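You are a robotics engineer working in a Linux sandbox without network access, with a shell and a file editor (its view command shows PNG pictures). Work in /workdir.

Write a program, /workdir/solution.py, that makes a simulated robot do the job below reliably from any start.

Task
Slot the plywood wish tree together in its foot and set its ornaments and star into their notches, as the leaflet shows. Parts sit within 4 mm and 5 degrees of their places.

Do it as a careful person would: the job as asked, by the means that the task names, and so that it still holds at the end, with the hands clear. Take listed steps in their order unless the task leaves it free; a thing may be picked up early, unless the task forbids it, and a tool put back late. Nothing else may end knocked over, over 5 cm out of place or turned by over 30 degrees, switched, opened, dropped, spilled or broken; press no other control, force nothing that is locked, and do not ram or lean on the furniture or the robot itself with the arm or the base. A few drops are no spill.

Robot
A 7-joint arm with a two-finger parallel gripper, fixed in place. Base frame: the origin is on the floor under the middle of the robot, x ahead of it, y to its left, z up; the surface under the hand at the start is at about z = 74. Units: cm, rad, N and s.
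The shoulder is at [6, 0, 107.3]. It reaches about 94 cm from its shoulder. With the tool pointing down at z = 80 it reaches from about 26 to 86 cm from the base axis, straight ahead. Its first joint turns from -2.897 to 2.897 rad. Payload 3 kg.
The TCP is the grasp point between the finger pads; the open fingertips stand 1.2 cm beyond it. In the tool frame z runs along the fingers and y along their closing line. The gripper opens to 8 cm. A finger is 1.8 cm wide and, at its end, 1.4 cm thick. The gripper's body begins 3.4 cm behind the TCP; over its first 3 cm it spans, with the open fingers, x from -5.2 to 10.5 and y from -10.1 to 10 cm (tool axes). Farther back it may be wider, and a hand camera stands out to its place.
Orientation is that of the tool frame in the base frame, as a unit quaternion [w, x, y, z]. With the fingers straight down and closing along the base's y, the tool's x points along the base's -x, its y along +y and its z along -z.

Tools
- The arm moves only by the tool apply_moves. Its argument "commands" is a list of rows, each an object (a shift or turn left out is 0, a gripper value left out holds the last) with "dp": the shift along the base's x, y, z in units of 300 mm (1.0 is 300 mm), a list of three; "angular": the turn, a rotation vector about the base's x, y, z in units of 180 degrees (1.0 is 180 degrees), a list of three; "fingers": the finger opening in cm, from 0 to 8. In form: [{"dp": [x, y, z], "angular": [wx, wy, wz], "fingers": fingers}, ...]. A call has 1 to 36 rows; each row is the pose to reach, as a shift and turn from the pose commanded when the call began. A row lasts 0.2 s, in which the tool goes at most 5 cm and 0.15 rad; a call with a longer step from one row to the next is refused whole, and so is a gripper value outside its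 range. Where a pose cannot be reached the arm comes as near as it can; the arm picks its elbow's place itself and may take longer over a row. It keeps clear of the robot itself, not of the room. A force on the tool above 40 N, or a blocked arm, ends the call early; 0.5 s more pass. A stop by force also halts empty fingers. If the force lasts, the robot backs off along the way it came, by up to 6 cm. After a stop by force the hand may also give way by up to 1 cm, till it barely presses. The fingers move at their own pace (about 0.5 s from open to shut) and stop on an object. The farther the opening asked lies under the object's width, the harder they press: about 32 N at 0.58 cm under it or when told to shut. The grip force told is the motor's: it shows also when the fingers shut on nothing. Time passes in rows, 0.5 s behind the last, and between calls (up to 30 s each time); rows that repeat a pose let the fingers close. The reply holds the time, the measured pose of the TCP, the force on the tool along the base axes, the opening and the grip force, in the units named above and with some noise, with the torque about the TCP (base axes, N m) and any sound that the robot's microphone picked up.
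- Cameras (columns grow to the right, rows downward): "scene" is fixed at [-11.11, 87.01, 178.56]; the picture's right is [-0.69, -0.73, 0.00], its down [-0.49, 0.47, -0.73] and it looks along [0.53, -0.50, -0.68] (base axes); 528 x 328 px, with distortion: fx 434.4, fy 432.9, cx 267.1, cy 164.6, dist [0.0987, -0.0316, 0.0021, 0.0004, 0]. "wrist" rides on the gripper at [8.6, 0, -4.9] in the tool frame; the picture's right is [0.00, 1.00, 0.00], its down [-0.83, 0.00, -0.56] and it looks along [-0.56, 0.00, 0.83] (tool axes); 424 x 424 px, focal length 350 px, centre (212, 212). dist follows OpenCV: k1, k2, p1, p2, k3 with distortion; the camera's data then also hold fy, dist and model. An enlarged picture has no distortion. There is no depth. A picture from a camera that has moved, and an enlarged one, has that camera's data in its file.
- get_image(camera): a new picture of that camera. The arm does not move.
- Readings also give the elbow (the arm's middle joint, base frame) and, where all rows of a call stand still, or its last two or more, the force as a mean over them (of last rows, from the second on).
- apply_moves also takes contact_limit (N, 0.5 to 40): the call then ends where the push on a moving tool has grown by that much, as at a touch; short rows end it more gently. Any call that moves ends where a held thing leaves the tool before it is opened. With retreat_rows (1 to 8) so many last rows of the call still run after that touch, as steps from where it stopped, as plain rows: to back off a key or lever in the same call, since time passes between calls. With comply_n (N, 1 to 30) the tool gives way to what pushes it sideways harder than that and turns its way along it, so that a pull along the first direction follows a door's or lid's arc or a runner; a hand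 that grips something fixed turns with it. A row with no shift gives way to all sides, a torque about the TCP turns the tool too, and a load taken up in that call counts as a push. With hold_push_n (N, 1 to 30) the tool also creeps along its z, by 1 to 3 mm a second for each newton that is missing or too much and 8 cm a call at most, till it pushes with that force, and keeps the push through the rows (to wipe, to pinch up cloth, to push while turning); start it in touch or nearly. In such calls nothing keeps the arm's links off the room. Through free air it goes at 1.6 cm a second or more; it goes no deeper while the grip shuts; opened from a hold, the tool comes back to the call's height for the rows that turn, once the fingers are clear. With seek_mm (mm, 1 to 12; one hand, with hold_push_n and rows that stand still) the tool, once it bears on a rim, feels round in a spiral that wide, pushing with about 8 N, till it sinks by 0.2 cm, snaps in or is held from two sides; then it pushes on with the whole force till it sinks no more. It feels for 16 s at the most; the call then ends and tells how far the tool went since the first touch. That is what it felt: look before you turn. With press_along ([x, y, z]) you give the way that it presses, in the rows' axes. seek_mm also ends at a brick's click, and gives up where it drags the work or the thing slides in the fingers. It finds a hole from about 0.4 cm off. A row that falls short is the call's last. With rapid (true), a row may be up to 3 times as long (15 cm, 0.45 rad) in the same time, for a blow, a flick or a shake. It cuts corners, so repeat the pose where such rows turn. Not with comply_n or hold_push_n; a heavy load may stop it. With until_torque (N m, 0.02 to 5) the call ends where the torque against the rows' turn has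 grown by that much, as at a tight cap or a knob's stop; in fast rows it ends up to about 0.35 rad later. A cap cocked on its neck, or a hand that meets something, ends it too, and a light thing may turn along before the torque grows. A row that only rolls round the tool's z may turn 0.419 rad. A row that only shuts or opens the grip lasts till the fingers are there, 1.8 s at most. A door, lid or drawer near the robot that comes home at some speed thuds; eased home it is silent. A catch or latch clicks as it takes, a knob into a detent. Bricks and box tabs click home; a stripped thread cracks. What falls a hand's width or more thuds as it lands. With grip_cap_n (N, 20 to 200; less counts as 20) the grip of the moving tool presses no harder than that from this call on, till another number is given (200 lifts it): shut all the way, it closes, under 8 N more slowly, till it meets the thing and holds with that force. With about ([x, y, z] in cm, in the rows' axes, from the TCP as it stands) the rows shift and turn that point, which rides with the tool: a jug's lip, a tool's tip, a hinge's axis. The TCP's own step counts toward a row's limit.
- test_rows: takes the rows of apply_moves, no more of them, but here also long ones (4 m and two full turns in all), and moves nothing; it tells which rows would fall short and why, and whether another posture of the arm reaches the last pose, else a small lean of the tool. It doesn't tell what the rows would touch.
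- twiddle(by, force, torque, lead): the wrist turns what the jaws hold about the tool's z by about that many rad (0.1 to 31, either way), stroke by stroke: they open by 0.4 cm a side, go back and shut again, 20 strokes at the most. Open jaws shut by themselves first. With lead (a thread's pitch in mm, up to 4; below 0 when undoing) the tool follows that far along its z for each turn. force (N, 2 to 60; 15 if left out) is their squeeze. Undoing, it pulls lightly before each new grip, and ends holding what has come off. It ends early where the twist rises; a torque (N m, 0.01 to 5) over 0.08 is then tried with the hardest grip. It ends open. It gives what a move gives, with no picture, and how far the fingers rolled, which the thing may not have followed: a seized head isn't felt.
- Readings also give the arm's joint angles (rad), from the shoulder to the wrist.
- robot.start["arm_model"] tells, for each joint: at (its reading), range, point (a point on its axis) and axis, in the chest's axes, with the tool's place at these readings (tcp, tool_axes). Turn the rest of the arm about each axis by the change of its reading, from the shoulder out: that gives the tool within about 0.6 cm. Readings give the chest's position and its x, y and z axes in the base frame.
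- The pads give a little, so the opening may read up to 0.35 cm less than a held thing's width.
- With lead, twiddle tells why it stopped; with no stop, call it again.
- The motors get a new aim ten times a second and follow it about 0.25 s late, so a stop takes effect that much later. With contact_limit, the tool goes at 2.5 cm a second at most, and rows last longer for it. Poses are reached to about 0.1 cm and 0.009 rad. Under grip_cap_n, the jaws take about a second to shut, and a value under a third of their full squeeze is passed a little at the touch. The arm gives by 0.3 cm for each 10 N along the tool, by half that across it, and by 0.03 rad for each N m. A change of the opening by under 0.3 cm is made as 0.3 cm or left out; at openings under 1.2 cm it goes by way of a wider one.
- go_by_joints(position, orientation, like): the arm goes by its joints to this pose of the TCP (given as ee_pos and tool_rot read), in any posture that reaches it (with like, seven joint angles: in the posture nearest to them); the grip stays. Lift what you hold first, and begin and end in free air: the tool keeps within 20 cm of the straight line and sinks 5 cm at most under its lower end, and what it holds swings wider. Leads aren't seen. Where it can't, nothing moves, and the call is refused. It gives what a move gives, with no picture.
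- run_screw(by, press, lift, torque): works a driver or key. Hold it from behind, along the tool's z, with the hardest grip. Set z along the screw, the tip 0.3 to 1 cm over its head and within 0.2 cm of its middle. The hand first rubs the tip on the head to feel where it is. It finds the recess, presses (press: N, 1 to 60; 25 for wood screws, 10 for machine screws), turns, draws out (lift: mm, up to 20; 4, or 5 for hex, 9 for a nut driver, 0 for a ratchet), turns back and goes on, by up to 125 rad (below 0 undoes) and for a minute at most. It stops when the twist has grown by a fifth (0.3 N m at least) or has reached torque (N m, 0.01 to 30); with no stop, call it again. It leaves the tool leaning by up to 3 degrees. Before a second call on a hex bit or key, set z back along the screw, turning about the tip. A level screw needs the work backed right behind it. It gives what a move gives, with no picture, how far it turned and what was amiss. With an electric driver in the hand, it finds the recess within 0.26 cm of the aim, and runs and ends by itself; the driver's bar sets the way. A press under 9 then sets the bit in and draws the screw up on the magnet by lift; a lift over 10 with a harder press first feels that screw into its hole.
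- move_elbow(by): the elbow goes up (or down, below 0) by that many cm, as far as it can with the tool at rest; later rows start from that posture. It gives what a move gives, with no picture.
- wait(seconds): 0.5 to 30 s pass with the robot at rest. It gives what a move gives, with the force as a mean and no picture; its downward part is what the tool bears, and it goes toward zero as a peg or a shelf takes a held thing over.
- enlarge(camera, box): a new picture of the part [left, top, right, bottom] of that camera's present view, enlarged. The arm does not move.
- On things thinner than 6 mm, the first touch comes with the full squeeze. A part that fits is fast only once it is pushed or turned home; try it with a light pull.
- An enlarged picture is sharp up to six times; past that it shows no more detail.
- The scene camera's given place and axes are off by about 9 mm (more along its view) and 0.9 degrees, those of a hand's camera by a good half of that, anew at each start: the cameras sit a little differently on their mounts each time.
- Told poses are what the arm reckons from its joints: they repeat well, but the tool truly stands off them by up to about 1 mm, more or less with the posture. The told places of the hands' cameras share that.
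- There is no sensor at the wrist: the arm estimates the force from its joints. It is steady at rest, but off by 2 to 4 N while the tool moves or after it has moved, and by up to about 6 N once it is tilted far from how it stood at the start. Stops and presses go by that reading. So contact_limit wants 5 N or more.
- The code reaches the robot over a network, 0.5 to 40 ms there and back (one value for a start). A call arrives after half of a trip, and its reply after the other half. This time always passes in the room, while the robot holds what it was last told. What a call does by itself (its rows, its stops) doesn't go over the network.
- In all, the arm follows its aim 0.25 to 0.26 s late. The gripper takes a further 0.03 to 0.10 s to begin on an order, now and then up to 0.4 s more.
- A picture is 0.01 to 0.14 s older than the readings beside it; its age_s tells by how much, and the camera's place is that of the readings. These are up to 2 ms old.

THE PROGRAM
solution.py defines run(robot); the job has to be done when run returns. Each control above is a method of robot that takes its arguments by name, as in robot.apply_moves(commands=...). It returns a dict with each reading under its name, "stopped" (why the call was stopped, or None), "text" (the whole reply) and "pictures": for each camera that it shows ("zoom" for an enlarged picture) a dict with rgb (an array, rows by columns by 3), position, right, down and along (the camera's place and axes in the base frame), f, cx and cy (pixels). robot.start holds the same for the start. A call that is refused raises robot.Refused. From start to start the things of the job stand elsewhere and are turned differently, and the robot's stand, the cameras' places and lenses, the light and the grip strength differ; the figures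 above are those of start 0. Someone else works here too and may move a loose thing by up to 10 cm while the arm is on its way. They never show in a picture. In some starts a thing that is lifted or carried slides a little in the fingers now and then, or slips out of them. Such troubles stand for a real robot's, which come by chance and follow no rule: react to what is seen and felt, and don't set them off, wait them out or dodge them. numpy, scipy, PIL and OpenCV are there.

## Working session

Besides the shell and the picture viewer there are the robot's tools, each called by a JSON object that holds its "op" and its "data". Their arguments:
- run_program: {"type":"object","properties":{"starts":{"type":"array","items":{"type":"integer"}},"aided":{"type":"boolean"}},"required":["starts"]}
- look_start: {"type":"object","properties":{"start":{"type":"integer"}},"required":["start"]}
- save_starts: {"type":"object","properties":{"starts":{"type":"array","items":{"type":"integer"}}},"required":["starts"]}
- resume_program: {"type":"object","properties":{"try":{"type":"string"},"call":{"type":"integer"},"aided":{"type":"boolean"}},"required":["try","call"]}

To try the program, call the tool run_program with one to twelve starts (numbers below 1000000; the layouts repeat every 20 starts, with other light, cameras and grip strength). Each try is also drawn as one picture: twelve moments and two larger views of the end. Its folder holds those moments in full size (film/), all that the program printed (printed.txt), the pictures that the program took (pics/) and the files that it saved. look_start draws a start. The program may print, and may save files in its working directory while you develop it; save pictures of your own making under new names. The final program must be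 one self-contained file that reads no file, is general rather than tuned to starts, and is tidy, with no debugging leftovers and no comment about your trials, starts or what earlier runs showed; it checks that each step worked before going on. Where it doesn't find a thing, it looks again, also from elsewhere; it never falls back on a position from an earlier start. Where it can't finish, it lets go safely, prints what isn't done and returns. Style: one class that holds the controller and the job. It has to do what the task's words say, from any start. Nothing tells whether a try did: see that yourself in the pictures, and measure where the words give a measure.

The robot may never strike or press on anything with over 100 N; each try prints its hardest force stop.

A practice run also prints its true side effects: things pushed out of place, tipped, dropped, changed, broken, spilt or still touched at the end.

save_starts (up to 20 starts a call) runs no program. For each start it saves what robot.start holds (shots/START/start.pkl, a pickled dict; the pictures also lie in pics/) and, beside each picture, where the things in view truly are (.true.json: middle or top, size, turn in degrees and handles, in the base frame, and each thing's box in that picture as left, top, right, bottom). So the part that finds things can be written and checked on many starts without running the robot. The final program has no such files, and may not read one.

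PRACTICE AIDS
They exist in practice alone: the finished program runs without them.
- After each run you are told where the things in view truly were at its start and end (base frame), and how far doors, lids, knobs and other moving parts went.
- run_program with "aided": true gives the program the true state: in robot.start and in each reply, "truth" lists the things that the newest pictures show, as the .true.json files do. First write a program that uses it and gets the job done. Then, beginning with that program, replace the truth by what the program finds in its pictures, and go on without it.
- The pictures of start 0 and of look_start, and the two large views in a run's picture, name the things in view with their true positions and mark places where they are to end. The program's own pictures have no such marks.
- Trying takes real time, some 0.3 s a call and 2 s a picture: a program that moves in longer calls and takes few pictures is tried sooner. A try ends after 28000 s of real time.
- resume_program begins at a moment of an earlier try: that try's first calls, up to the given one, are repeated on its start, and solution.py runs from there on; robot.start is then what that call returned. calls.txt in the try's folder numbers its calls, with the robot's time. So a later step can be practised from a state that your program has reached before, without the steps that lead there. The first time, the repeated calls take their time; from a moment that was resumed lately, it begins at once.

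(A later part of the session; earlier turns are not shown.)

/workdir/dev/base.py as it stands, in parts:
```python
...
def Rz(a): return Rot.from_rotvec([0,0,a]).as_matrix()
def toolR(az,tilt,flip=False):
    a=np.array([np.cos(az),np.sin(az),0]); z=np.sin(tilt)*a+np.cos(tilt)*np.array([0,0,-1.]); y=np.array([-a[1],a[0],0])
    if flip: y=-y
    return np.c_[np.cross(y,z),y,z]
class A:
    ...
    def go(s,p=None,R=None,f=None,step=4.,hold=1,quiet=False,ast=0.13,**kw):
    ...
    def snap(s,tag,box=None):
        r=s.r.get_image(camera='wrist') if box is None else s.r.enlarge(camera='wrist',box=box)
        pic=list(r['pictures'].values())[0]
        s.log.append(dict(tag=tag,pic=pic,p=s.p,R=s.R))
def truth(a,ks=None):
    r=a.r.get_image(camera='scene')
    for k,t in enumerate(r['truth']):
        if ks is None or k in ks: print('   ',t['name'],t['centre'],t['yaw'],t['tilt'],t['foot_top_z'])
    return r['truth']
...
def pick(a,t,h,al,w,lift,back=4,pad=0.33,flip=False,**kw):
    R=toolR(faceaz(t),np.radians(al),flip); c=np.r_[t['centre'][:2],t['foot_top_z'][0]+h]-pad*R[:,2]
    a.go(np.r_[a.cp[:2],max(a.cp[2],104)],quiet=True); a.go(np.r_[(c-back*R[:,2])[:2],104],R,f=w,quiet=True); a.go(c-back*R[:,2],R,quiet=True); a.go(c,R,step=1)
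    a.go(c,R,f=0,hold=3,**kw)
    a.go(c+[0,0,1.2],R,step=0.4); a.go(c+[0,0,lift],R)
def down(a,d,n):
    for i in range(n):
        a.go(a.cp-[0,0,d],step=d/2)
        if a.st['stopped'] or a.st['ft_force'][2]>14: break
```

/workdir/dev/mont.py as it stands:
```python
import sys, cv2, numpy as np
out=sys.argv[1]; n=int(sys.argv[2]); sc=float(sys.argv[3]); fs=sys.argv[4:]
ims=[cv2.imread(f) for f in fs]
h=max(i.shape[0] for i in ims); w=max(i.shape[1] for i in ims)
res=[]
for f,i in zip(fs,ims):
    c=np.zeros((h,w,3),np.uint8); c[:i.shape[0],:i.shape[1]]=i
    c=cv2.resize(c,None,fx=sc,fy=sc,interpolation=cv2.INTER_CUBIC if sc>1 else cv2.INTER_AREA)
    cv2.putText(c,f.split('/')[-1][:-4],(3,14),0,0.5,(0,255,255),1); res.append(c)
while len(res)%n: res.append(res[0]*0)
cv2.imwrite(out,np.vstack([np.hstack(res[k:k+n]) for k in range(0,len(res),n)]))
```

{"op": "run_program", "data": {"starts": [0], "aided": true}}

```text
start 0: the program ran to its end; ended at 74 s after 65 calls; force stops 0; side effects: none; picture: runs/008_start0/film.png
truly, at the start (base frame, cm): tree foot middle [67.9, 20.8, 75.3], turned -4.0 degrees; light green tree panel middle [62.6, 51.1, 83.1], turned -70.0 degrees; dark green tree panel middle [64.0, -5.6, 84.9], turned -69.0 degrees; ball ornament middle [39.8, 40.1, 76.9], turned -52.0 degrees; bell ornament middle [43.9, 34.9, 76.9], turned -52.0 degrees; parcel ornament middle [48.0, 29.7, 76.9], turned -52.0 degrees; parcel ornament middle [52.8, 17.6, 76.9], turned -95.0 degrees; star ornament middle [52.2, 11.0, 77.4], turned -95.0 degrees; ball ornament middle [51.6, 4.5, 76.9], turned -95.0 degrees; bell ornament middle [50.9, -2.1, 76.9], turned -95.0 degrees; ornament holder middle [51.9, 7.7, 74.8], turned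 -95.0 degrees; panel holder middle [64.0, -5.6, 75.2], turned -69.0 degrees
truly, at the end (base frame, cm): tree foot middle [67.9, 20.8, 75.3], turned -4.0 degrees; light green tree panel middle [62.6, 51.1, 83.1], turned -70.0 degrees; ball ornament middle [39.8, 40.1, 76.9], turned -52.0 degrees; bell ornament middle [43.9, 34.9, 76.9], turned -52.0 degrees; parcel ornament middle [48.0, 29.7, 76.9], turned -52.0 degrees; parcel ornament middle [52.8, 17.6, 76.9], turned -95.0 degrees; star ornament middle [52.2, 11.0, 77.4], turned -95.0 degrees; ball ornament middle [51.6, 4.5, 76.9], turned -95.0 degrees; bell ornament middle [50.9, -2.1, 76.9], turned -95.0 degrees; panel holder middle [62.6, 51.1, 75.2], turned -70.0 degrees; ornament holder middle [43.9, 34.9, 74.8], turned -52.0 degrees; leaflet middle [87.3, 33.3, 87.3], turned -89.0 degrees; taped stock carton middle [93.5, 70.0, 79.5], turned -92.0 degrees
1, 1.5, -0.6] 7.48 31.7 
go [62.43 51.04 90.83] err [ 0.01 -0.02 -0.02] [ 0.001 -0.003 -0.   ] [-1.3, 1.3, -0.3] 7.48 31.9 
    light green tree panel [62.6, 51.1, 84.4] -70.0 0 [76.1, 92.8]
go [62.43 51.04 90.83] err [0.   0.02 0.05] [ 0.001 -0.003 -0.   ] [-0.6, 1.5, -0.4] 7.48 31.7 
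go [62.43 51.04 89.43] err [0.03 0.01 0.03] [ 0.001 -0.003 -0.   ] [-1.0, 0.3, -0.8] 7.48 32.3 
go [62.43 51.04 89.43] err [0.02 0.01 0.03] [ 0.001 -0.003 -0.   ] [-0.9, 0.4, -0.5] 8.0 0.1 
go [61.46 50.68 93.29] err [ 0.02 -0.06  0.03] [ 0.001 -0.003 -0.   ] [-1.3, 1.1, -0.9] 8.0 0.0 
    light green tree panel [62.6, 51.1, 83.1] -70.0 0 [74.8, 91.4]
--- 13.95 30 0
go [62.6  51.1  88.75] err [-0.04  0.    0.  ] [ 0.003  0.    -0.003] [-1.0, 0.6, 0.8] 8.0 0.0 
go [62.6  51.1  88.75] err [ 0.02 -0.05  0.03] [ 0.003 -0.002 -0.003] [-1.2, 0.4, 0.8] 7.5 32.1 
go [62.6  51.1  89.95] err [-0.03 -0.02  0.01] [ 0.003  0.003 -0.003] [0.0, 2.1, -1.0] 7.5 31.6 
go [62.6  51.1  90.15] err [-0.02 -0.03 -0.02] [ 0.003  0.003 -0.003] [0.8, 1.3, -2.1] 7.5 32.4 
    light green tree panel [62.6, 51.1, 84.5] -70.0 0 [76.2, 92.8]
go [62.6  51.1  90.15] err [-0.02 -0.03 -0.03] [ 0.003  0.003 -0.003] [0.7, 1.4, -2.1] 7.5 31.9 
go [62.6  51.1  88.75] err [ 0.03 -0.03  0.01] [ 0.003  0.003 -0.003] [-0.1, 1.5, -1.6] 7.5 32.0 
go [62.6  51.1  88.75] err [ 0.03 -0.03  0.02] [ 0.002  0.    -0.001] [-0.1, 1.5, -1.1] 8.0 0.1 
go [60.72 50.42 92.21] err [-0.03 -0.01  0.04] [ 0.002  0.    -0.001] [-1.0, 2.6, -0.4] 8.0 0.1 
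    light green tree panel [62.6, 51.1, 83.1] -70.0 0 [74.8, 91.4]
--- 13.95 45 0.33
go [62.38 51.02 88.98] err [-0.04  0.01  0.02] [-0.001 -0.003  0.001] [-1.2, 0.8, -3.3] 8.0 0.1 
go [62.38 51.02 88.98] err [-0.05  0.02  0.03] [ 0.001 -0.003  0.002] [-0.9, 0.9, -2.9] 7.48 31.8 
go [62.38 51.02 90.18] err [-0.03 -0.04 -0.01] [ 0.001 -0.003  0.002] [-0.7, 3.0, -2.9] 7.48 32.1 
go [62.38 51.02 90.38] err [-0.01 -0.04 -0.02] [ 0.001 -0.003  0.002] [0.3, 3.1, -4.2] 7.48 32.3 
    light green tree panel [62.6, 51.1, 84.4] -70.0 0 [76.1, 92.8]
go [62.38 51.02 90.38] err [-0.02 -0.04 -0.03] [ 0.001 -0.003  0.002] [0.3, 3.1, -4.2] 7.48 32.1 
go [62.38 51.02 88.98] err [-0.03  0.04  0.06] [ 0.001 -0.003  0.002] [0.5, 2.1, -1.3] 7.48 32.1 
go [62.38 51.02 88.98] err [ 0.02 -0.03  0.07] [ 0.001 -0.003  0.002] [0.7, 2.5, -1.6] 8.0 0.0 
go [59.72 50.05 91.81] err [ 0.01 -0.02 -0.02] [ 0.003 -0.002  0.002] [-0.5, 1.2, -2.2] 8.0 0.1 
    light green tree panel [62.6, 51.1, 83.1] -70.0 0 [74.8, 91.4]
```

```bash
cd /workdir; cut -c1-220 runs/008_start0/printed.txt | head -30;  python3 dev/mont.py dev/m.png 4 1 $(ls runs/008_start0/pics/*wrist.png | tail -4); python3 -c "
import pickle
print([pickle.load(open(f'/workdir/shots/{i}/start.pkl','rb'))['tool_rot'] for i in range(3)])"
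```

```text
go [ 42.67  -9.94 104.78] err [0.   0.   0.01] [0. 0. 0.] [0.1, 0.1, 0.0] 8.0 0.1 
go [ 42.67  -9.94 104.78] err [0. 0. 0.] [0. 0. 0.] [-0.1, 0.0, -0.1] 8.0 0.1 
go [ 42.67  -9.94 104.78] err [0. 0. 0.] [0. 0. 0.] [0.0, 0.0, -0.1] 8.0 0.1 
go [ 42.7   -9.94 104.78] err [-0.03  0.    0.  ] [0. 0. 0.] [0.2, 0.0, 0.1] 8.0 0.1 
go [ 42.73  -9.94 104.78] err [-0.06  0.    0.  ] [0. 0. 0.] [-0.1, 0.0, 0.0] 8.0 0.0 
go [ 42.76  -9.94 104.78] err [-0.01 -0.02  0.02] [0. 0. 0.] [-1.7, -0.4, -0.3] 8.0 0.2 
go [ 42.79  -9.94 104.78] err [-0.03 -0.02  0.02] [0. 0. 0.] [-1.8, -0.4, -0.3] 8.0 0.0 
go [ 42.79  -9.94 104.78] err [-0.03 -0.02  0.02] [ 0.     0.    -0.003] [-1.7, -0.3, -0.3] 8.0 0.1 
go [ 42.79  -9.94 104.78] err [-0.04 -0.02  0.02] [0.    0.    0.002] [-1.3, -0.4, -1.0] 8.0 0.1 
--- 13.95 15 0.33
go [62.52 51.07 89.07] err [-0.01 -0.   -0.03] [-0.    -0.005 -0.   ] [0.2, -1.4, -0.6] 8.0 0.1 
go [62.52 51.07 89.07] err [ 0.   -0.01 -0.02] [ 0.002 -0.005 -0.002] [0.2, -1.4, -0.4] 7.48 31.6 
go [62.52 51.07 90.27] err [ 0.01 -0.03  0.04] [ 0.002 -0.005 -0.002] [0.6, -0.8, -2.3] 7.48 31.9 
go [62.52 51.07 90.47] err [-0.01 -0.    0.01] [ 0.002 -0.005 -0.002] [0.6, -0.5, -2.3] 7.48 32.4 
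    light green tree panel [62.6, 51.1, 84.5] -70.0 0 [76.2, 92.9]
go [62.52 51.07 90.47] err [-0.02 -0.    0.  ] [ 0.002 -0.005 -0.002] [0.6, -0.5, -2.3] 7.48 32.1 
go [62.52 51.07 89.07] err [0.   0.01 0.04] [ 0.002 -0.005 -0.   ] [-0.5, 1.4, -1.0] 7.48 32.2 
go [62.52 51.07 89.07] err [ 0.   -0.    0.04] [ 0.002 -0.005 -0.   ] [-0.5, 1.3, -0.3] 8.0 0.0 
go [61.55 50.72 92.93] err [ 0.06 -0.04 -0.  ] [ 0.002 -0.005 -0.   ] [-0.2, 0.9, -1.7] 8.0 0.0 
    light green tree panel [62.6, 51.1, 83.1] -70.0 0 [74.8, 91.4]
--- 13.95 15 0.7
go [62.43 51.04 89.43] err [ 0.02 -0.01  0.02] [-0.001 -0.003 -0.   ] [-1.6, 1.4, -1.2] 8.0 0.1 
go [62.43 51.04 89.43] err [ 0.03 -0.02  0.04] [ 0.001 -0.003 -0.   ] [-1.6, 1.2, -1.0] 7.48 32.3 
go [62.43 51.04 90.63] err [ 0.03  0.   -0.03] [ 0.001 -0.003 -0.   ] [-2.1, 1.5, -0.6] 7.48 31.7 
go [62.43 51.04 90.83] err [ 0.01 -0.02 -0.02] [ 0.001 -0.003 -0.   ] [-1.3, 1.3, -0.3] 7.48 31.9 
    light green tree panel [62.6, 51.1, 84.4] -70.0 0 [76.1, 92.8]
go [62.43 51.04 90.83] err [0.   0.02 0.05] [ 0.001 -0.003 -0.   ] [-0.6, 1.5, -0.4] 7.48 31.7 
go [62.43 51.04 89.43] err [0.03 0.01 0.03] [ 0.001 -0.003 -0.   ] [-1.0, 0.3, -0.8] 7.48 32.3 
go [62.43 51.04 89.43] err [0.02 0.01 0.03] [ 0.001 -0.003 -0.   ] [-0.9, 0.4, -0.5] 8.0 0.1 
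go [61.46 50.68 93.29] err [ 0.02 -0.06  0.03] [ 0.001 -0.003 -0.   ] [-1.3, 1.1, -0.9] 8.0 0.0 
[[0.0, 0.0, 1.0, 0.0], [0.0, -0.001, 1.0, -0.001], [0.0, 0.001, 1.0, 0.0]]
```

View /workdir/dev/m.png

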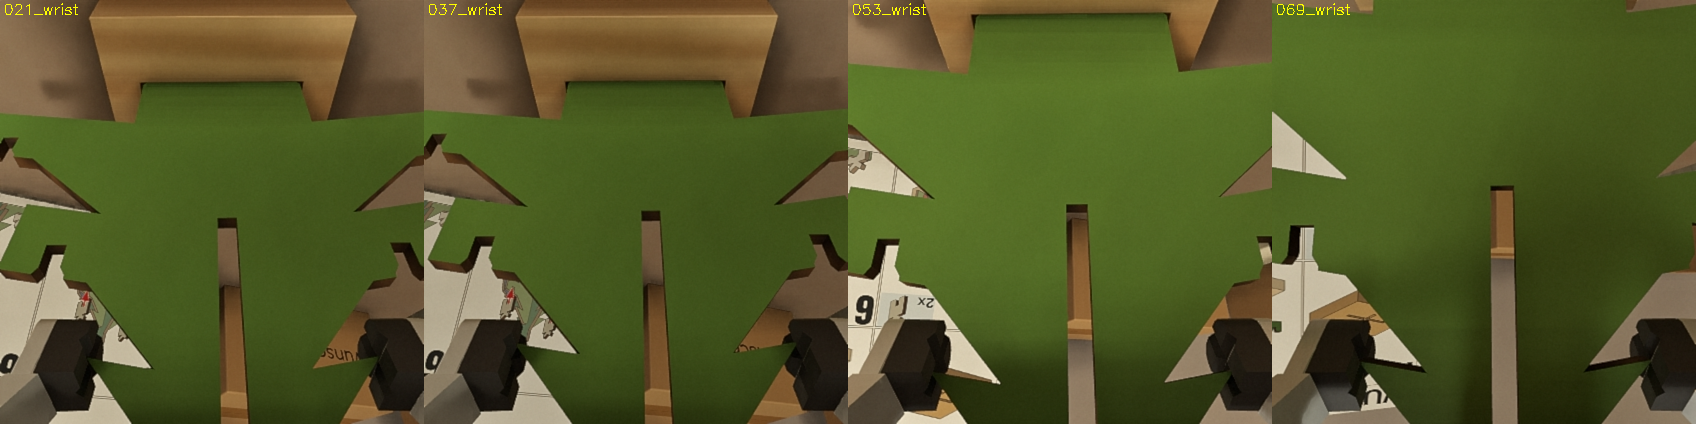

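```bash
cd /workdir; cp dev/base.py solution.py; cat >> solution.py <<'EOF'
def run(robot):
    a=A(robot); T=robot.start['truth']
    F=np.r_[T[0]['centre'][:2],76.6]; fy=np.radians(T[0]['yaw'])
    for i in range(3):
        pick(a,T[1],13.95,15,8,12)
        if a.st['width']>5: break
        T=truth(a,[1])
    a.snap('lighthand'); truth(a,[1])
    R=toolR(fy+np.pi/2,np.radians(15)); c=F+[0,0,13.95]-0.33*R[:,2]
    a.go(c+[0,0,10],R); a.go(c+[0,0,0.6],R); a.snap('lightover'); truth(a,[0,1])
    down(a,0.3,14); truth(a,[0,1])
    a.go(a.p+[0,0,0.3]);  truth(a,[0,1])
    a.go(f=8); a.go(a.cp-5*a.R[:,2]); truth(a,[0,1])
    pick(a,T[2],19.2,0,4,22)
    a.snap('darkhand')
    R=toolR(fy,0); c=F+[0,0,19.2]-0.33*R[:,2]
    a.go(c+[0,0,18],R); a.go(c+[0,0,15.5],R); a.snap('darkover'); truth(a,[0,1,2])
    down(a,0.4,6); down(a,2,6); down(a,0.3,18); truth(a,[0,1,2])
    a.go(a.p); a.go(a.cp+[0,0,0.5]);truth(a,[0,1,2]); a.go(a.cp-[0,0,0.5])
    a.go(R=Rz(0.8)@a.cR,ast=0.08); truth(a,[0,1,2])
    a.go(f=4); a.go(a.cp-5*a.R[:,2]); truth(a,[0,1,2])
    pickle.dump(a.log,open('log.pkl','wb'))
EOF
```

```text
(no output)
```

{"op": "run_program", "data": {"starts": [0], "aided": true}}

```text
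start 0: the program ran to its end; ended at 68 s after 63 calls; force stops 0; side effects: none; picture: runs/009_start0/film.png
truly, at the start (base frame, cm): tree foot middle [67.9, 20.8, 75.3], turned -4.0 degrees; light green tree panel middle [62.6, 51.1, 83.1], turned -70.0 degrees; dark green tree panel middle [64.0, -5.6, 84.9], turned -69.0 degrees; ball ornament middle [39.8, 40.1, 76.9], turned -52.0 degrees; bell ornament middle [43.9, 34.9, 76.9], turned -52.0 degrees; parcel ornament middle [48.0, 29.7, 76.9], turned -52.0 degrees; parcel ornament middle [52.8, 17.6, 76.9], turned -95.0 degrees; star ornament middle [52.2, 11.0, 77.4], turned -95.0 degrees; ball ornament middle [51.6, 4.5, 76.9], turned -95.0 degrees; bell ornament middle [50.9, -2.1, 76.9], turned -95.0 degrees; ornament holder middle [51.9, 7.7, 74.8], turned -95.0 degrees; panel holder middle [64.0, -5.6, 75.2], turned -69.0 degrees
truly, at the end (base frame, cm): tree foot middle [67.9, 20.8, 75.3], turned -4.0 degrees; light green tree panel middle [67.6, 12.7, 76.9], turned -7.0 degrees; dark green tree panel middle [70.8, 32.6, 76.0], turned -24.0 degrees; ball ornament middle [39.8, 40.1, 76.9], turned -52.0 degrees; bell ornament middle [43.9, 34.9, 76.9], turned -52.0 degrees; parcel ornament middle [48.0, 29.7, 76.9], turned -52.0 degrees; parcel ornament middle [52.8, 17.6, 76.9], turned -95.0 degrees; star ornament middle [52.2, 11.0, 77.4], turned -95.0 degrees; ball ornament middle [51.6, 4.5, 76.9], turned -95.0 degrees; bell ornament middle [50.9, -2.1, 76.9], turned -95.0 degrees; leaflet middle [87.3, 33.3, 87.3], turned -89.0 degrees; ornament holder middle [51.9, 7.7, 74.8], turned -95.0 degrees; panel holder middle [63.9, -5.7, 75.2], turned -69.0 degrees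; ornament holder middle [43.9, 34.9, 74.8], turned -52.0 degrees; panel holder middle [62.6, 51.1, 75.2], turned -70.0 degrees
] err [ 0.   -0.04  0.01] [-0.002  0.    -0.004] [-0.3, -0.5, 0.3] 2.16 32.2 
go [ 67.9   20.8  107.23] err [ 0.01 -0.04  0.02] [-0.002  0.    -0.004] [-0.4, -0.5, -0.8] 2.16 31.8 
go [ 67.9   20.8  105.23] err [-0.04 -0.04  0.  ] [-0.002 -0.002 -0.004] [-0.9, -0.9, -0.6] 2.16 32.9 
go [ 67.9   20.8  103.23] err [-0.02 -0.01  0.03] [-0.002  0.    -0.004] [0.2, 0.7, -0.1] 2.16 31.9 
go [ 67.9   20.8  101.23] err [-0.04  0.06  0.02] [-0.002  0.    -0.004] [-0.4, -1.3, 0.1] 2.16 32.0 
go [67.9  20.8  99.23] err [-0.01  0.02  0.01] [-0.002  0.    -0.004] [-0.6, -0.1, 0.6] 2.16 32.5 
go [67.9  20.8  97.23] err [-0.01  0.02  0.01] [-0.002 -0.002 -0.004] [-0.8, -0.9, -0.6] 2.16 32.0 
go [67.9  20.8  96.93] err [0.02 0.   0.04] [-0.002  0.    -0.004] [-1.0, -0.1, 0.3] 2.16 31.9 
go [67.9  20.8  96.63] err [0.03 0.01 0.11] [-0.002  0.    -0.004] [0.1, -0.9, 1.8] 2.16 31.8 
go [67.9  20.8  96.33] err [0.04 0.03 0.41] [-0.004  0.    -0.004] [-0.4, -0.9, 6.7] 2.16 32.0 
go [67.9  20.8  96.03] err [0.04 0.04 0.71] [-0.004 -0.002 -0.004] [-0.3, -0.6, 12.2] 2.16 32.0 
go [67.9  20.8  95.73] err [0.09 0.07 0.99] [-0.004 -0.004 -0.004] [-0.4, -0.6, 17.9] 2.16 32.2 
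    tree foot [67.9, 20.8, 75.3] -4.0 0 [74.0, 76.6]
    light green tree panel [67.6, 12.8, 76.9] -7.0 90 [76.6, 77.2]
    dark green tree panel [67.9, 20.8, 87.3] -94.0 0 [77.1, 97.6]
go [67.99 20.87 96.72] err [ 0.03 -0.02  0.01] [-0.004 -0.004 -0.004] [0.7, -1.0, 1.6] 2.16 32.0 
go [67.99 20.87 97.22] err [-0.03  0.01 -0.05] [-0.002  0.    -0.004] [0.6, 0.8, -0.4] 2.16 32.1 
    tree foot [67.9, 20.8, 75.3] -4.0 0 [74.0, 76.6]
    light green tree panel [67.6, 12.8, 76.9] -7.0 90 [76.6, 77.2]
    dark green tree panel [67.9, 20.8, 87.8] -94.0 1 [77.6, 98.0]
go [67.99 20.87 96.72] err [0.   0.01 0.  ] [-0.002 -0.002 -0.004] [-0.2, 0.4, 0.3] 2.16 32.2 
go [67.99 20.87 96.72] err [-0.02 -0.01  0.  ] [ 0.003 -0.003 -0.   ] [-0.8, 0.2, 1.2] 2.16 32.1 
    tree foot [67.9, 20.8, 75.3] -4.0 0 [74.0, 76.6]
    light green tree panel [67.6, 12.8, 76.9] -7.0 90 [76.6, 77.2]
    dark green tree panel [68.0, 20.8, 87.4] -48.0 0 [77.2, 97.5]
go [67.99 20.87 96.72] err [-0.02 -0.01  0.  ] [ 0.003 -0.003 -0.   ] [-0.9, -0.1, 1.2] 3.97 0.2 
go [ 67.97  20.85 101.72] err [-0.01 -0.03  0.03] [ 0.003 -0.003 -0.002] [-0.5, 0.0, -1.2] 3.97 0.0 
    tree foot [67.9, 20.8, 75.3] -4.0 0 [74.0, 76.6]
    light green tree panel [67.6, 12.7, 76.9] -7.0 90 [76.6, 77.2]
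    dark green tree panel [70.8, 32.6, 76.0] -24.0 99 [73.4, 78.6]
```

```bash
cd /workdir; cut -c1-200 runs/009_start0/printed.txt | head -48
```

```text
go [62.52 51.07 89.07] err [-0.02  0.02  0.06] [ 0.003 -0.    -0.002] [-1.0, 0.5, -1.5] 8.0 0.0 
go [62.52 51.07 89.07] err [-0.01 -0.    0.06] [ 0.005  0.    -0.002] [-0.7, 0.0, 1.1] 7.48 32.0 
go [62.52 51.07 90.27] err [-0.02 -0.01  0.07] [ 0.005  0.    -0.002] [-0.2, -0.3, -1.3] 7.48 32.1 
go [ 62.52  51.07 101.07] err [-0.05 -0.01  0.08] [ 0.005  0.    -0.002] [-1.3, 0.2, 0.8] 7.48 31.9 
    light green tree panel [62.6, 51.1, 95.1] -70.0 0 [86.8, 103.4]
go [ 67.89  20.71 100.87] err [-0.02 -0.09  0.07] [ 0.002  0.001 -0.   ] [-1.7, -0.5, -1.0] 7.46 31.3 
go [67.89 20.71 91.47] err [-0.01  0.04 -0.02] [ 0.002  0.001 -0.   ] [-1.0, -1.9, -1.4] 7.46 30.7 
    tree foot [67.9, 20.8, 75.3] -4.0 0 [74.0, 76.6]
    light green tree panel [68.2, 20.9, 85.5] -3.0 4 [76.5, 94.4]
go [67.89 20.71 91.17] err [-0.    0.03  0.  ] [ 0.002  0.001 -0.   ] [-1.1, -1.0, -1.1] 7.46 31.2 
go [67.89 20.71 90.87] err [ 0.03 -0.01  0.2 ] [0.004 0.005 0.001] [-0.8, -1.7, 2.4] 7.46 31.1 
go [67.89 20.71 90.57] err [ 0.11 -0.03  0.49] [0.004 0.01  0.001] [-1.2, -1.1, 9.4] 7.46 31.0 
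go [67.89 20.71 90.27] err [ 0.08 -0.05  0.78] [0.005 0.009 0.001] [-0.9, -1.0, 13.7] 7.46 31.1 
go [67.89 20.71 89.97] err [ 0.25 -0.09  0.91] [ 0.005 -0.005 -0.001] [1.7, -0.5, 15.9] 7.48 32.0 
    tree foot [67.9, 20.8, 75.3] -4.0 0 [74.0, 76.6]
    light green tree panel [68.4, 20.8, 85.0] -3.0 3 [76.3, 93.7]
go [68.14 20.62 91.18] err [ 0.03  0.01 -0.04] [0.002 0.003 0.   ] [-1.1, -0.8, -0.1] 7.48 31.7 
    tree foot [67.9, 20.8, 75.3] -4.0 0 [74.0, 76.6]
    light green tree panel [68.3, 20.8, 85.3] -3.0 2 [76.6, 93.9]
go [68.14 20.62 91.18] err [0.03 0.01 0.  ] [0.002 0.003 0.   ] [-0.7, -0.3, 0.2] 8.0 0.1 
go [68.07 19.32 96.01] err [0.03 0.   0.03] [ 0.002  0.001 -0.   ] [-0.9, -0.2, -0.4] 8.0 0.1 
    tree foot [67.9, 20.8, 75.3] -4.0 0 [74.0, 76.6]
    light green tree panel [67.6, 12.7, 76.8] -7.0 94 [75.9, 77.7]
go [64.   -5.6  94.33] err [ 0.   -0.02  0.02] [ 0.002 -0.002  0.002] [-0.1, -1.5, 0.3] 3.99 0.0 
go [64.   -5.6  94.33] err [ 0.   -0.02  0.02] [ 0.002 -0.002  0.002] [-0.2, -1.4, 0.4] 2.16 32.3 
go [64.   -5.6  95.53] err [-0.05 -0.04 -0.05] [ 0.002 -0.002  0.002] [-0.1, 0.3, -2.5] 2.16 31.8 
go [ 64.    -5.6  116.33] err [-0.03 -0.01 -0.01] [ 0.002 -0.002  0.002] [0.8, 0.0, 0.0] 2.16 32.2 
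go [ 67.9   20.8  114.13] err [0.02 0.03 0.  ] [-0.002  0.     0.006] [-0.9, -0.6, -1.7] 2.16 32.3 
go [ 67.9   20.8  111.63] err [-0.02  0.02  0.  ] [-0.002 -0.002  0.006] [-0.7, -1.8, -0.4] 2.16 31.7 
    tree foot [67.9, 20.8, 75.3] -4.0 0 [74.0, 76.6]
    light green tree panel [67.6, 12.8, 76.9] -7.0 90 [76.6, 77.2]
    dark green tree panel [67.9, 20.8, 102.3] -94.0 0 [92.1, 112.4]
go [ 67.9   20.8  111.23] err [ 0.02  0.02 -0.04] [-0.002  0.     0.006] [-1.3, -0.9, -1.4] 2.16 32.8 
go [ 67.9   20.8  110.83] err [-0.03  0.05  0.03] [-0.002  0.     0.006] [-0.6, 0.6, -1.4] 2.16 31.7 
go [ 67.9   20.8  110.43] err [0.01 0.03 0.05] [-0.002  0.     0.006] [-0.4, 0.4, -0.2] 2.16 31.8 
go [ 67.9   20.8  110.03] err [0.04 0.01 0.07] [-0.002 -0.002 -0.004] [-2.1, -0.6, 0.8] 2.16 31.9 
go [ 67.9   20.8  109.63] err [0.03 0.02 0.04] [-0.002  0.    -0.004] [-0.8, -0.8, 0.2] 2.16 32.0 
go [ 67.9   20.8  109.23] err [ 0.   -0.04  0.01] [-0.002  0.    -0.004] [-0.3, -0.5, 0.3] 2.16 32.2 
go [ 67.9   20.8  107.23] err [ 0.01 -0.04  0.02] [-0.002  0.    -0.004] [-0.4, -0.5, -0.8] 2.16 31.8 
go [ 67.9   20.8  105.23] err [-0.04 -0.04  0.  ] [-0.002 -0.002 -0.004] [-0.9, -0.9, -0.6] 2.16 32.9 
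go [ 67.9   20.8  103.23] err [-0.02 -0.01  0.03] [-0.002  0.    -0.004] [0.2, 0.7, -0.1] 2.16 31.9 
go [ 67.9   20.8  101.23] err [-0.04  0.06  0.02] [-0.002  0.    -0.004] [-0.4, -1.3, 0.1] 2.16 32.0 
go [67.9  20.8  99.23] err [-0.01  0.02  0.01] [-0.002  0.    -0.004] [-0.6, -0.1, 0.6] 2.16 32.5 
go [67.9  20.8  97.23] err [-0.01  0.02  0.01] [-0.002 -0.002 -0.004] [-0.8, -0.9, -0.6] 2.16 32.0 
go [67.9  20.8  96.93] err [0.02 0.   0.04] [-0.002  0.    -0.004] [-1.0, -0.1, 0.3] 2.16 31.9 
go [67.9  20.8  96.63] err [0.03 0.01 0.11] [-0.002  0.    -0.004] [0.1, -0.9, 1.8] 2.16 31.8 
go [67.9  20.8  96.33] err [0.04 0.03 0.41] [-0.004  0.    -0.004] [-0.4, -0.9, 6.7] 2.16 32.0 
go [67.9  20.8  96.03] err [0.04 0.04 0.71] [-0.004 -0.002 -0.004] [-0.3, -0.6, 12.2] 2.16 32.0 
```

```bash
cd /workdir; cp dev/base.py solution.py; cat >> solution.py <<'EOF'
def run(robot):
    a=A(robot); T=robot.start['truth']
    for k,h,al,w in ((1,13.95,15,8),(2,19.2,0,4)):
        pick(a,T[k],h,al,w,12)
        c=a.cp.copy(); R=a.cR.copy()
        for i in range(6):
            a.go(c+[-10,-15*(1 if k==1 else -1),0] if i%2==0 else c, Rz(1.0)@R if i%2==0 else R,quiet=True)
            t=robot.get_image(camera='wrist')['truth']; t=[x for x in t if x['name']==T[k]['name']]
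            print(k,i,a.st['width'],a.st['grasp_force'],[(np.round(a.R.T@(x['centre']-a.p),1).tolist(),x['tilt']) for x in t])
        a.go(c-[0,0,10],quiet=True); a.go(c-[0,0,12],contact_limit=5,quiet=True); a.go(f=8,quiet=True); a.go(a.cp-4*a.R[:,2],quiet=True)
EOF
```

```text
(no output)
```

{"op": "run_program", "data": {"starts": [0,2,3,5,16], "aided": true}}

```text
start 0: the program ran to its end; ended at 62 s after 46 calls; force stops 0; side effects: none; picture: runs/010_start0/film.png
truly, at the start (base frame, cm): tree foot middle [67.9, 20.8, 75.3], turned -4.0 degrees; light green tree panel middle [62.6, 51.1, 83.1], turned -70.0 degrees; dark green tree panel middle [64.0, -5.6, 84.9], turned -69.0 degrees; ball ornament middle [39.8, 40.1, 76.9], turned -52.0 degrees; bell ornament middle [43.9, 34.9, 76.9], turned -52.0 degrees; parcel ornament middle [48.0, 29.7, 76.9], turned -52.0 degrees; parcel ornament middle [52.8, 17.6, 76.9], turned -95.0 degrees; star ornament middle [52.2, 11.0, 77.4], turned -95.0 degrees; ball ornament middle [51.6, 4.5, 76.9], turned -95.0 degrees; bell ornament middle [50.9, -2.1, 76.9], turned -95.0 degrees; ornament holder middle [51.9, 7.7, 74.8], turned -95.0 degrees; panel holder middle [64.0, -5.6, 75.2], turned -69.0 degrees
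truly, at the end (base frame, cm): tree foot middle [67.9, 20.8, 75.3], turned -4.0 degrees; light green tree panel middle [62.6, 51.1, 83.1], turned -70.0 degrees; dark green tree panel middle [55.7, -9.6, 76.0], turned -69.0 degrees; ball ornament middle [39.8, 40.1, 76.9], turned -52.0 degrees; bell ornament middle [43.9, 34.9, 76.9], turned -52.0 degrees; parcel ornament middle [48.0, 29.7, 76.9], turned -52.0 degrees; parcel ornament middle [52.7, 17.6, 76.9], turned -96.0 degrees; star ornament middle [52.0, 11.0, 77.4], turned -96.0 degrees; ball ornament middle [51.3, 4.5, 76.9], turned -96.0 degrees; bell ornament middle [50.6, -2.1, 76.9], turned -96.0 degrees; panel holder middle [63.9, -5.7, 75.2], turned -69.0 degrees; ornament holder middle [51.7, 7.7, 74.8], turned -96.0 degrees
go [62.52 51.07 89.07] err [ 0.01 -0.01  0.  ] [ 0.001 -0.003  0.002] [-1.4, 0.6, -1.3] 8.0 0.0 
go [62.52 51.07 89.07] err [ 0.01 -0.01  0.01] [ 0.003 -0.003  0.002] [-1.0, 0.7, -1.2] 7.48 32.2 
go [62.52 51.07 90.27] err [ 0.02 -0.03  0.01] [ 0.003 -0.003  0.002] [-0.6, -0.4, -1.3] 7.48 31.8 
go [ 62.52  51.07 101.07] err [ 0.01 -0.05  0.11] [ 0.003 -0.002  0.   ] [-0.7, 0.3, 1.0] 7.48 31.9 
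1 0 7.48 32.2 [([1.4, 0.1, 5.8], 0)]
1 1 7.48 31.7 [([1.5, -0.0, 5.8], 0)]
1 2 7.48 32.0 [([1.4, 0.0, 5.8], 0)]
1 3 7.48 32.1 [([1.5, 0.0, 5.8], 0)]
1 4 7.48 32.0 [([1.5, 0.0, 5.8], 0)]
1 5 7.48 31.9 [([1.5, 0.0, 5.8], 0)]
go [62.52 51.07 89.07] err [ 0.01 -0.03  1.47] [ 0.003 -0.002  0.   ] [-2.1, 1.1, -0.9] 7.48 32.2  stopped in row 1: the force on the tool changed by as much as was asked; the commanded pose now lies on the row's line, as far along as the tool got
go [64.   -5.6  94.33] err [ 0.02 -0.01  0.13] [-0.003  0.004 -0.003] [-1.1, -1.0, -1.3] 3.99 0.0 
go [64.   -5.6  94.33] err [-0.03  0.01  0.13] [-0.001  0.006 -0.003] [-1.7, -1.0, -1.4] 2.16 32.3 
go [64.   -5.6  95.53] err [-0.08  0.    0.1 ] [-0.003  0.004 -0.003] [0.5, -1.2, -1.4] 2.16 31.7 
go [ 64.    -5.6  106.33] err [ 0.01  0.   -0.06] [-0.001  0.004 -0.003] [-0.7, 0.5, 0.2] 0.0 24.9  stopped in row 4: the held thing left the tool; the commanded pose is now the measured one
2 0 0.0 25.0 [([18.3, -5.3, 30.4], 99)]
2 1 0.0 24.8 [([9.1, -0.8, 30.3], 99)]
2 2 0.0 25.1 [([18.2, -5.7, 30.4], 99)]
2 3 0.0 25.1 [([9.0, -0.7, 30.3], 99)]
2 4 0.0 24.5 [([18.3, -5.5, 30.3], 99)]
2 5 0.0 25.3 [([9.1, -0.9, 30.3], 99)]

start 2: the program ran to its end; ended at 65 s after 46 calls; force stops 0; side effects: none; picture: runs/010_start2/film.png
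truly, at the start (base frame, cm): tree foot middle [71.5, 15.3, 75.3], turned 56.0 degrees; light green tree panel middle [68.4, 39.2, 83.1], turned -78.0 degrees; dark green tree panel middle [69.1, -4.6, 84.9], turned -128.0 degrees; ball ornament middle [50.9, 39.3, 76.9], turned -78.0 degrees; bell ornament middle [52.2, 32.8, 76.9], turned -78.0 degrees; parcel ornament middle [53.5, 26.3, 76.9], turned -78.0 degrees; parcel ornament middle [54.0, 12.5, 76.9], turned -89.0 degrees; star ornament middle [54.0, 5.9, 77.4], turned -89.0 degrees; ball ornament middle [54.1, -0.7, 76.9], turned -89.0 degrees; bell ornament middle [54.2, -7.3, 76.9], turned -89.0 degrees; ornament holder middle [54.1, 2.6, 74.8], turned -89.0 degrees; panel holder middle [69.1, -4.6, 75.2], turned -128.0 degrees
truly, at the end (base frame, cm): tree foot middle [71.5, 15.3, 75.3], turned 56.0 degrees; light green tree panel middle [60.0, 37.2, 76.4], turned -77.0 degrees; dark green tree panel middle [69.0, -4.6, 84.9], turned -128.0 degrees; ball ornament middle [50.9, 39.2, 76.9], turned -78.0 degrees; bell ornament middle [52.2, 32.8, 77.0], turned -78.0 degrees; parcel ornament middle [53.5, 26.3, 76.9], turned -78.0 degrees; parcel ornament middle [54.0, 12.5, 76.9], turned -89.0 degrees; star ornament middle [54.0, 5.9, 77.4], turned -89.0 degrees; ball ornament middle [54.1, -0.7, 76.9], turned -89.0 degrees; bell ornament middle [54.2, -7.3, 76.9], turned -89.0 degrees; panel holder middle [69.0, -4.6, 75.2], turned -128.0 degrees; ornament holder middle [54.1, 2.6, 74.8], turned -89.0 degrees; leaflet middle [93.4, 26.8, 87.3], turned -87.0 degrees
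go [68.32 39.18 89.07] err [-0.03  0.03 -0.02] [ 0.    -0.     0.003] [-1.0, 2.0, 2.8] 8.0 0.0 
go [68.32 39.18 89.07] err [-0.02  0.03 -0.01] [ 0.003 -0.002  0.003] [-1.0, 1.9, 2.7] 7.49 25.3 
go [68.32 39.18 90.27] err [-0.02  0.01  0.  ] [ 0.003 -0.002  0.003] [-0.5, 2.4, -0.5] 7.49 24.4 
go [ 68.32  39.18 101.07] err [-0.02  0.07  0.  ] [ 0.002 -0.     0.005] [-0.9, 0.7, -0.1] 7.49 24.7 
1 0 7.49 25.2 [([1.5, -0.1, 6.0], 2)]
1 1 7.49 25.2 [([1.5, -0.0, 5.9], 2)]
1 2 7.49 24.4 [([1.5, -0.1, 5.9], 2)]
1 3 7.49 24.7 [([1.5, -0.0, 5.9], 2)]
1 4 7.49 25.0 [([1.5, -0.1, 6.0], 2)]
1 5 7.49 24.7 [([1.8, -0.0, 6.0], 5)]
go [68.32 39.18 89.07] err [0.04 0.02 1.91] [ 0.003 -0.002  0.001] [-1.3, 2.0, 0.8] 7.49 24.6  stopped in row 1: the force on the tool changed by as much as was asked; the commanded pose now lies on the row's line, as far along as the tool got
go [69.1  -4.6  94.33] err [ 0.   -0.04 -0.06] [0.004 0.001 0.001] [-1.4, 0.5, 1.5] 4.02 0.0 
go [69.1  -4.6  94.33] err [ 0.   -0.04 -0.07] [0.004 0.001 0.001] [-1.3, 0.5, 1.5] 2.18 24.5 
go [69.1  -4.6  95.53] err [-0.01 -0.03 -0.12] [0.004 0.001 0.001] [-0.8, 0.2, -1.2] 2.18 25.7 
go [ 69.1   -4.6  106.33] err [-0.11 -0.02 -0.04] [0.004 0.001 0.001] [-0.6, 0.7, 0.9] 2.18 25.3 
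2 0 2.18 25.0 [([-0.1, 0.0, 9.2], 1)]
2 1 2.18 25.4 [([-0.0, 0.0, 9.3], 0)]
2 2 2.18 24.9 [([-0.1, -0.0, 9.3], 0)]
2 3 2.18 25.3 [([0.0, 0.0, 9.3], 0)]
2 4 2.18 25.0 [([-0.1, -0.0, 9.3], 0)]
2 5 2.18 24.9 [([0.0, 0.1, 9.3], 0)]

start 3: the program ran to its end; ended at 62 s after 46 calls; force stops 0; side effects: none; picture: runs/010_start3/film.png
truly, at the start (base frame, cm): tree foot middle [70.3, 11.6, 75.3], turned -179.0 degrees; light green tree panel middle [65.8, 37.7, 83.1], turned -87.0 degrees; dark green tree panel middle [66.6, -11.5, 84.9], turned -93.0 degrees; ball ornament middle [55.8, 47.7, 76.9], turned -120.0 degrees; bell ornament middle [52.5, 42.0, 76.9], turned -120.0 degrees; parcel ornament middle [49.2, 36.3, 76.9], turned -120.0 degrees; parcel ornament middle [53.1, 18.6, 76.9], turned -101.0 degrees; star ornament middle [51.8, 12.1, 77.4], turned -101.0 degrees; ball ornament middle [50.5, 5.6, 76.9], turned -101.0 degrees; bell ornament middle [49.2, -0.8, 76.9], turned -101.0 degrees; panel holder middle [66.6, -11.5, 75.2], turned -93.0 degrees; ornament holder middle [51.2, 8.9, 74.8], turned -101.0 degrees
truly, at the end (base frame, cm): tree foot middle [70.3, 11.6, 75.3], turned -179.0 degrees; light green tree panel middle [65.8, 37.8, 83.1], turned -87.0 degrees; dark green tree panel middle [56.2, -10.9, 75.7], turned -93.0 degrees; ball ornament middle [55.8, 47.7, 76.9], turned -120.0 degrees; bell ornament middle [52.5, 42.0, 76.9], turned -120.0 degrees; parcel ornament middle [49.2, 36.3, 76.9], turned -120.0 degrees; parcel ornament middle [53.1, 18.6, 76.9], turned -101.0 degrees; star ornament middle [51.8, 12.1, 77.4], turned -101.0 degrees; ball ornament middle [50.5, 5.6, 76.9], turned -101.0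 degrees; bell ornament middle [49.2, -0.8, 76.9], turned -101.0 degrees; panel holder middle [66.6, -11.5, 75.2], turned -93.0 degrees; ornament holder middle [51.2, 8.9, 74.8], turned -101.0 degrees; leaflet middle [92.3, 21.1, 87.3], turned -100.0 degrees
go [65.71 37.7  89.07] err [-0.01  0.03  0.01] [-0.001  0.003 -0.002] [3.4, 1.5, -1.4] 8.0 0.0 
go [65.71 37.7  89.07] err [-0.01  0.01  0.01] [-0.001  0.001 -0.   ] [2.8, 1.4, -1.4] 7.48 36.3 
go [65.71 37.7  90.27] err [-0.01  0.01  0.02] [-0.001  0.001 -0.   ] [2.9, 2.5, -3.1] 7.48 35.9 
go [ 65.71  37.7  101.07] err [ 0.01 -0.04  0.07] [-0.001  0.001 -0.   ] [0.8, 0.0, -2.4] 7.48 36.0 
1 0 7.48 36.3 [([1.4, 0.0, 5.9], 0)]
1 1 7.48 36.1 [([1.4, 0.0, 5.8], 0)]
1 2 7.48 36.3 [([1.4, 0.0, 5.8], 0)]
1 3 7.48 36.0 [([1.4, 0.0, 5.9], 1)]
1 4 7.48 36.7 [([1.5, 0.0, 5.8], 0)]
1 5 7.48 35.7 [([1.4, 0.0, 5.8], 0)]
go [65.71 37.7  89.07] err [-0.    0.04  0.04] [-0.001 -0.001 -0.   ] [0.0, -0.9, -1.9] 7.48 36.5  stopped in row 2: the force on the tool changed by as much as was asked; the commanded pose now lies on the row's line, as far along as the tool got
go [ 66.6  -11.5   94.33] err [0.   0.02 0.03] [-0.004  0.004 -0.002] [0.4, -1.3, 0.7] 3.99 0.2 
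go [ 66.6  -11.5   94.33] err [0.   0.02 0.03] [-0.004  0.004 -0.002] [0.3, -1.2, 0.6] 2.16 35.6 
go [ 66.6  -11.5   95.53] err [-0.02  0.02  0.01] [-0.004  0.004 -0.002] [1.9, -0.7, -2.4] 2.16 35.7 
go [ 66.6  -11.5  106.33] err [ 0.01 -0.03  0.01] [-0.004  0.004 -0.002] [1.0, 0.6, -2.9] 2.16 36.2 
2 0 2.16 36.0 [([-0.1, 0.1, 9.4], 0)]
2 1 2.16 35.8 [([-0.0, 0.0, 9.4], 0)]
2 2 2.16 35.9 [([-0.0, 0.1, 9.4], 0)]
2 3 2.16 36.4 [([-0.0, -0.0, 9.4], 0)]
2 4 2.16 36.0 [([-0.1, 0.1, 9.4], 1)]
2 5 2.16 36.3 [([-0.1, -0.0, 9.4], 0)]
go [ 66.6  -11.5   94.33] err [0.03 0.   1.64] [ 0.004 -0.     0.002] [0.1, 0.7, -0.5] 2.16 35.6  stopped in row 1: the force on the tool changed by as much as was asked; the commanded pose now lies on the row's line, as far along as the tool got

start 5: the program ran to its end; ended at 62 s after 46 calls; force stops 0; side effects: none; picture: runs/010_start5/film.png
truly, at the start (base frame, cm): tree foot middle [71.7, 12.2, 75.3], turned 150.0 degrees; light green tree panel middle [72.1, 40.8, 83.1], turned -101.0 degrees; dark green tree panel middle [69.9, -17.5, 84.9], turned -124.0 degrees; ball ornament middle [51.1, 36.5, 76.9], turned -97.0 degrees; bell ornament middle [50.3, 29.9, 76.9], turned -97.0 degrees; parcel ornament middle [49.4, 23.4, 76.9], turned -97.0 degrees; parcel ornament middle [51.5, 11.8, 76.9], turned -88.0 degrees; star ornament middle [51.7, 5.2, 77.4], turned -88.0 degrees; ball ornament middle [51.9, -1.4, 76.9], turned -88.0 degrees; bell ornament middle [52.2, -8.0, 76.9], turned -88.0 degrees; ornament holder middle [51.8, 1.9, 74.8], turned -88.0 degrees; panel holder middle [69.9, -17.5, 75.2], turned -124.0 degrees
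truly, at the end (base frame, cm): tree foot middle [71.7, 12.2, 75.3], turned 150.0 degrees; light green tree panel middle [72.1, 40.8, 83.1], turned -101.0 degrees; dark green tree panel middle [69.9, -17.5, 84.9], turned -124.0 degrees; ball ornament middle [51.1, 36.5, 76.9], turned -97.0 degrees; bell ornament middle [50.3, 29.9, 76.9], turned -97.0 degrees; parcel ornament middle [49.4, 23.4, 76.9], turned -97.0 degrees; parcel ornament middle [51.5, 11.8, 76.9], turned -88.0 degrees; star ornament middle [51.7, 5.2, 77.4], turned -88.0 degrees; ball ornament middle [51.9, -1.4, 76.9], turned -88.0 degrees; bell ornament middle [52.2, -8.0, 76.9], turned -88.0 degrees; panel holder middle [69.9, -17.4, 75.2], turned -124.0 degrees; ornament holder middle [51.8, 1.9, 74.8], turned -88.0 degrees
go [72.02 40.82 89.07] err [ 0.03  0.   -0.04] [ 0.001 -0.     0.   ] [0.2, -1.4, 0.8] 7.99 0.0 
go [72.02 40.82 89.07] err [ 0.03  0.   -0.04] [ 0.001 -0.     0.   ] [0.1, -1.3, 0.8] 7.49 30.9 
go [72.02 40.82 90.27] err [ 0.01 -0.03  0.02] [ 0.001 -0.     0.   ] [1.8, -1.4, -1.5] 7.49 30.2 
go [ 72.02  40.82 101.07] err [-0.01  0.02  0.02] [ 0.001 -0.     0.002] [1.4, -0.2, -0.4] 7.49 31.0 
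1 0 7.49 31.6 [([1.5, 0.0, 5.8], 0)]
1 1 7.49 30.7 [([1.4, -0.0, 5.8], 0)]
1 2 7.49 30.7 [([1.5, -0.0, 5.8], 0)]
1 3 7.49 30.8 [([1.5, -0.0, 5.7], 0)]
1 4 7.49 30.8 [([1.5, -0.1, 5.8], 0)]
1 5 7.49 31.1 [([1.5, 0.0, 5.8], 0)]
go [ 69.9  -17.5   94.33] err [ 0.04  0.03 -0.01] [-0.002  0.001  0.001] [0.7, -0.8, -0.8] 4.0 0.1 
go [ 69.9  -17.5   94.33] err [ 0.04  0.03 -0.02] [-0.003  0.003  0.001] [0.8, -0.7, -0.8] 2.18 30.7 
go [ 69.9  -17.5   95.53] err [0.03 0.04 0.  ] [-0.002  0.001  0.001] [0.8, -2.0, -1.7] 2.18 31.0 
go [ 69.9  -17.5  106.33] err [-0.03 -0.02  0.02] [-0.003  0.003  0.001] [-0.6, 0.6, -1.2] 2.18 30.4 
2 0 2.18 31.2 [([0.0, 0.0, 9.4], 0)]
2 1 2.18 31.3 [([0.0, 0.0, 9.4], 0)]
2 2 2.18 31.7 [([0.0, 0.1, 9.3], 0)]
2 3 2.18 31.6 [([-0.0, 0.1, 9.4], 0)]
2 4 2.18 30.6 [([-0.1, 0.0, 9.4], 1)]
2 5 2.18 31.2 [([0.1, -0.0, 9.3], 0)]
go [ 69.9  -17.5   94.33] err [ 0.01 -0.05  1.52] [-0.002  0.001 -0.001] [1.0, -0.4, -0.6] 2.18 30.8  stopped in row 1: the force on the tool changed by as much as was asked; the commanded pose now lies on the row's line, as far along as the tool got

start 16: the program ran to its end; ended at 61 s after 46 calls; force stops 0; side effects: none; picture: runs/010_start16/film.png
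truly, at the start (base frame, cm): tree foot middle [64.8, 9.6, 75.3], turned 178.0 degrees; light green tree panel middle [64.2, 41.9, 83.1], turned -122.0 degrees; dark green tree panel middle [80.8, -12.9, 84.9], turned -91.0 degrees; ball ornament middle [42.8, 34.4, 76.9], turned -97.0 degrees; bell ornament middle [42.0, 27.9, 76.9], turned -97.0 degrees; parcel ornament middle [41.1, 21.3, 76.9], turned -97.0 degrees; parcel ornament middle [51.8, 9.4, 76.9], turned -106.0 degrees; star ornament middle [50.0, 3.0, 77.4], turned -106.0 degrees; ball ornament middle [48.2, -3.4, 76.9], turned -106.0 degrees; bell ornament middle [46.4, -9.7, 76.9], turned -106.0 degrees; ornament holder middle [49.1, -0.2, 74.8], turned -106.0 degrees; ornament holder middle [42.0, 27.9, 74.8], turned -97.0 degrees
truly, at the end (base frame, cm): tree foot middle [64.8, 9.6, 75.3], turned 178.0 degrees; light green tree panel middle [68.8, 35.1, 75.9], turned -136.0 degrees; dark green tree panel middle [80.8, -12.9, 84.9], turned -91.0 degrees; ball ornament middle [42.8, 34.4, 76.9], turned -97.0 degrees; bell ornament middle [42.0, 27.9, 76.9], turned -97.0 degrees; parcel ornament middle [41.1, 21.3, 76.9], turned -97.0 degrees; parcel ornament middle [51.8, 9.4, 76.9], turned -106.0 degrees; star ornament middle [50.0, 3.0, 77.4], turned -106.0 degrees; ball ornament middle [48.2, -3.4, 76.9], turned -106.0 degrees; bell ornament middle [46.4, -9.7, 76.9], turned -106.0 degrees; panel holder middle [80.8, -12.9, 75.2], turned -91.0 degrees; leaflet middle [87.3, 23.4, 87.3], turned -83.0 degrees; ornament holder middle [49.1, -0.2, 74.8], turned -106.0 degrees
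go [64.13 41.95 89.07] err [0.06 0.   0.  ] [ 0.001  0.003 -0.002] [0.4, -0.6, -0.3] 8.0 0.1 
go [64.13 41.95 89.07] err [0.06 0.   0.01] [ 0.001  0.003 -0.002] [0.4, -0.8, -0.2] 7.49 30.1 
go [64.13 41.95 90.27] err [ 0.05  0.02 -0.01] [ 0.001  0.003 -0.002] [0.8, -2.1, -0.9] 7.49 29.7 
go [ 64.13  41.95 101.07] err [-0.05  0.01 -0.01] [ 0.001  0.003 -0.002] [0.3, -0.3, -0.8] 7.49 29.5 
1 0 7.49 30.2 [([1.5, 0.1, 5.8], 0)]
1 1 7.49 30.1 [([1.5, 0.1, 5.9], 0)]
1 2 7.49 30.2 [([1.5, -0.0, 5.8], 0)]
1 3 7.49 30.1 [([1.6, 0.0, 5.8], 0)]
1 4 7.49 30.3 [([1.5, -0.0, 5.8], 0)]
1 5 7.49 30.3 [([1.6, -0.1, 5.8], 0)]
go [64.13 41.95 89.07] err [0.02 0.03 1.66] [0.001 0.003 0.003] [0.0, -1.1, 0.2] 7.49 30.4  stopped in row 1: the force on the tool changed by as much as was asked; the commanded pose now lies on the row's line, as far along as the tool got
go [ 80.8  -12.9   94.33] err [-0.03 -0.08  0.  ] [ 0.002 -0.006 -0.005] [1.1, 0.4, -0.3] 4.01 0.0 
go [ 80.8  -12.9   94.33] err [-0.03 -0.08  0.  ] [ 0.002 -0.006 -0.005] [1.0, 0.5, -0.2] 2.17 29.8 
go [ 80.8  -12.9   95.53] err [-0.02 -0.03 -0.01] [ 0.002 -0.006 -0.005] [1.1, 0.1, -0.8] 2.17 30.0 
go [ 80.8  -12.9  106.33] err [0.   0.01 0.05] [ 0.002 -0.006 -0.005] [1.2, 0.4, -0.3] 2.17 29.4 
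2 0 2.17 29.9 [([0.0, -0.0, 9.4], 0)]
2 1 2.17 30.4 [([0.0, -0.0, 9.4], 0)]
2 2 2.17 29.8 [([0.0, -0.0, 9.3], 0)]
2 3 2.17 30.1 [([0.1, 0.0, 9.3], 0)]
2 4 2.17 30.2 [([-0.0, -0.0, 9.4], 0)]
2 5 2.17 30.5 [([0.0, -0.0, 9.3], 0)]
```

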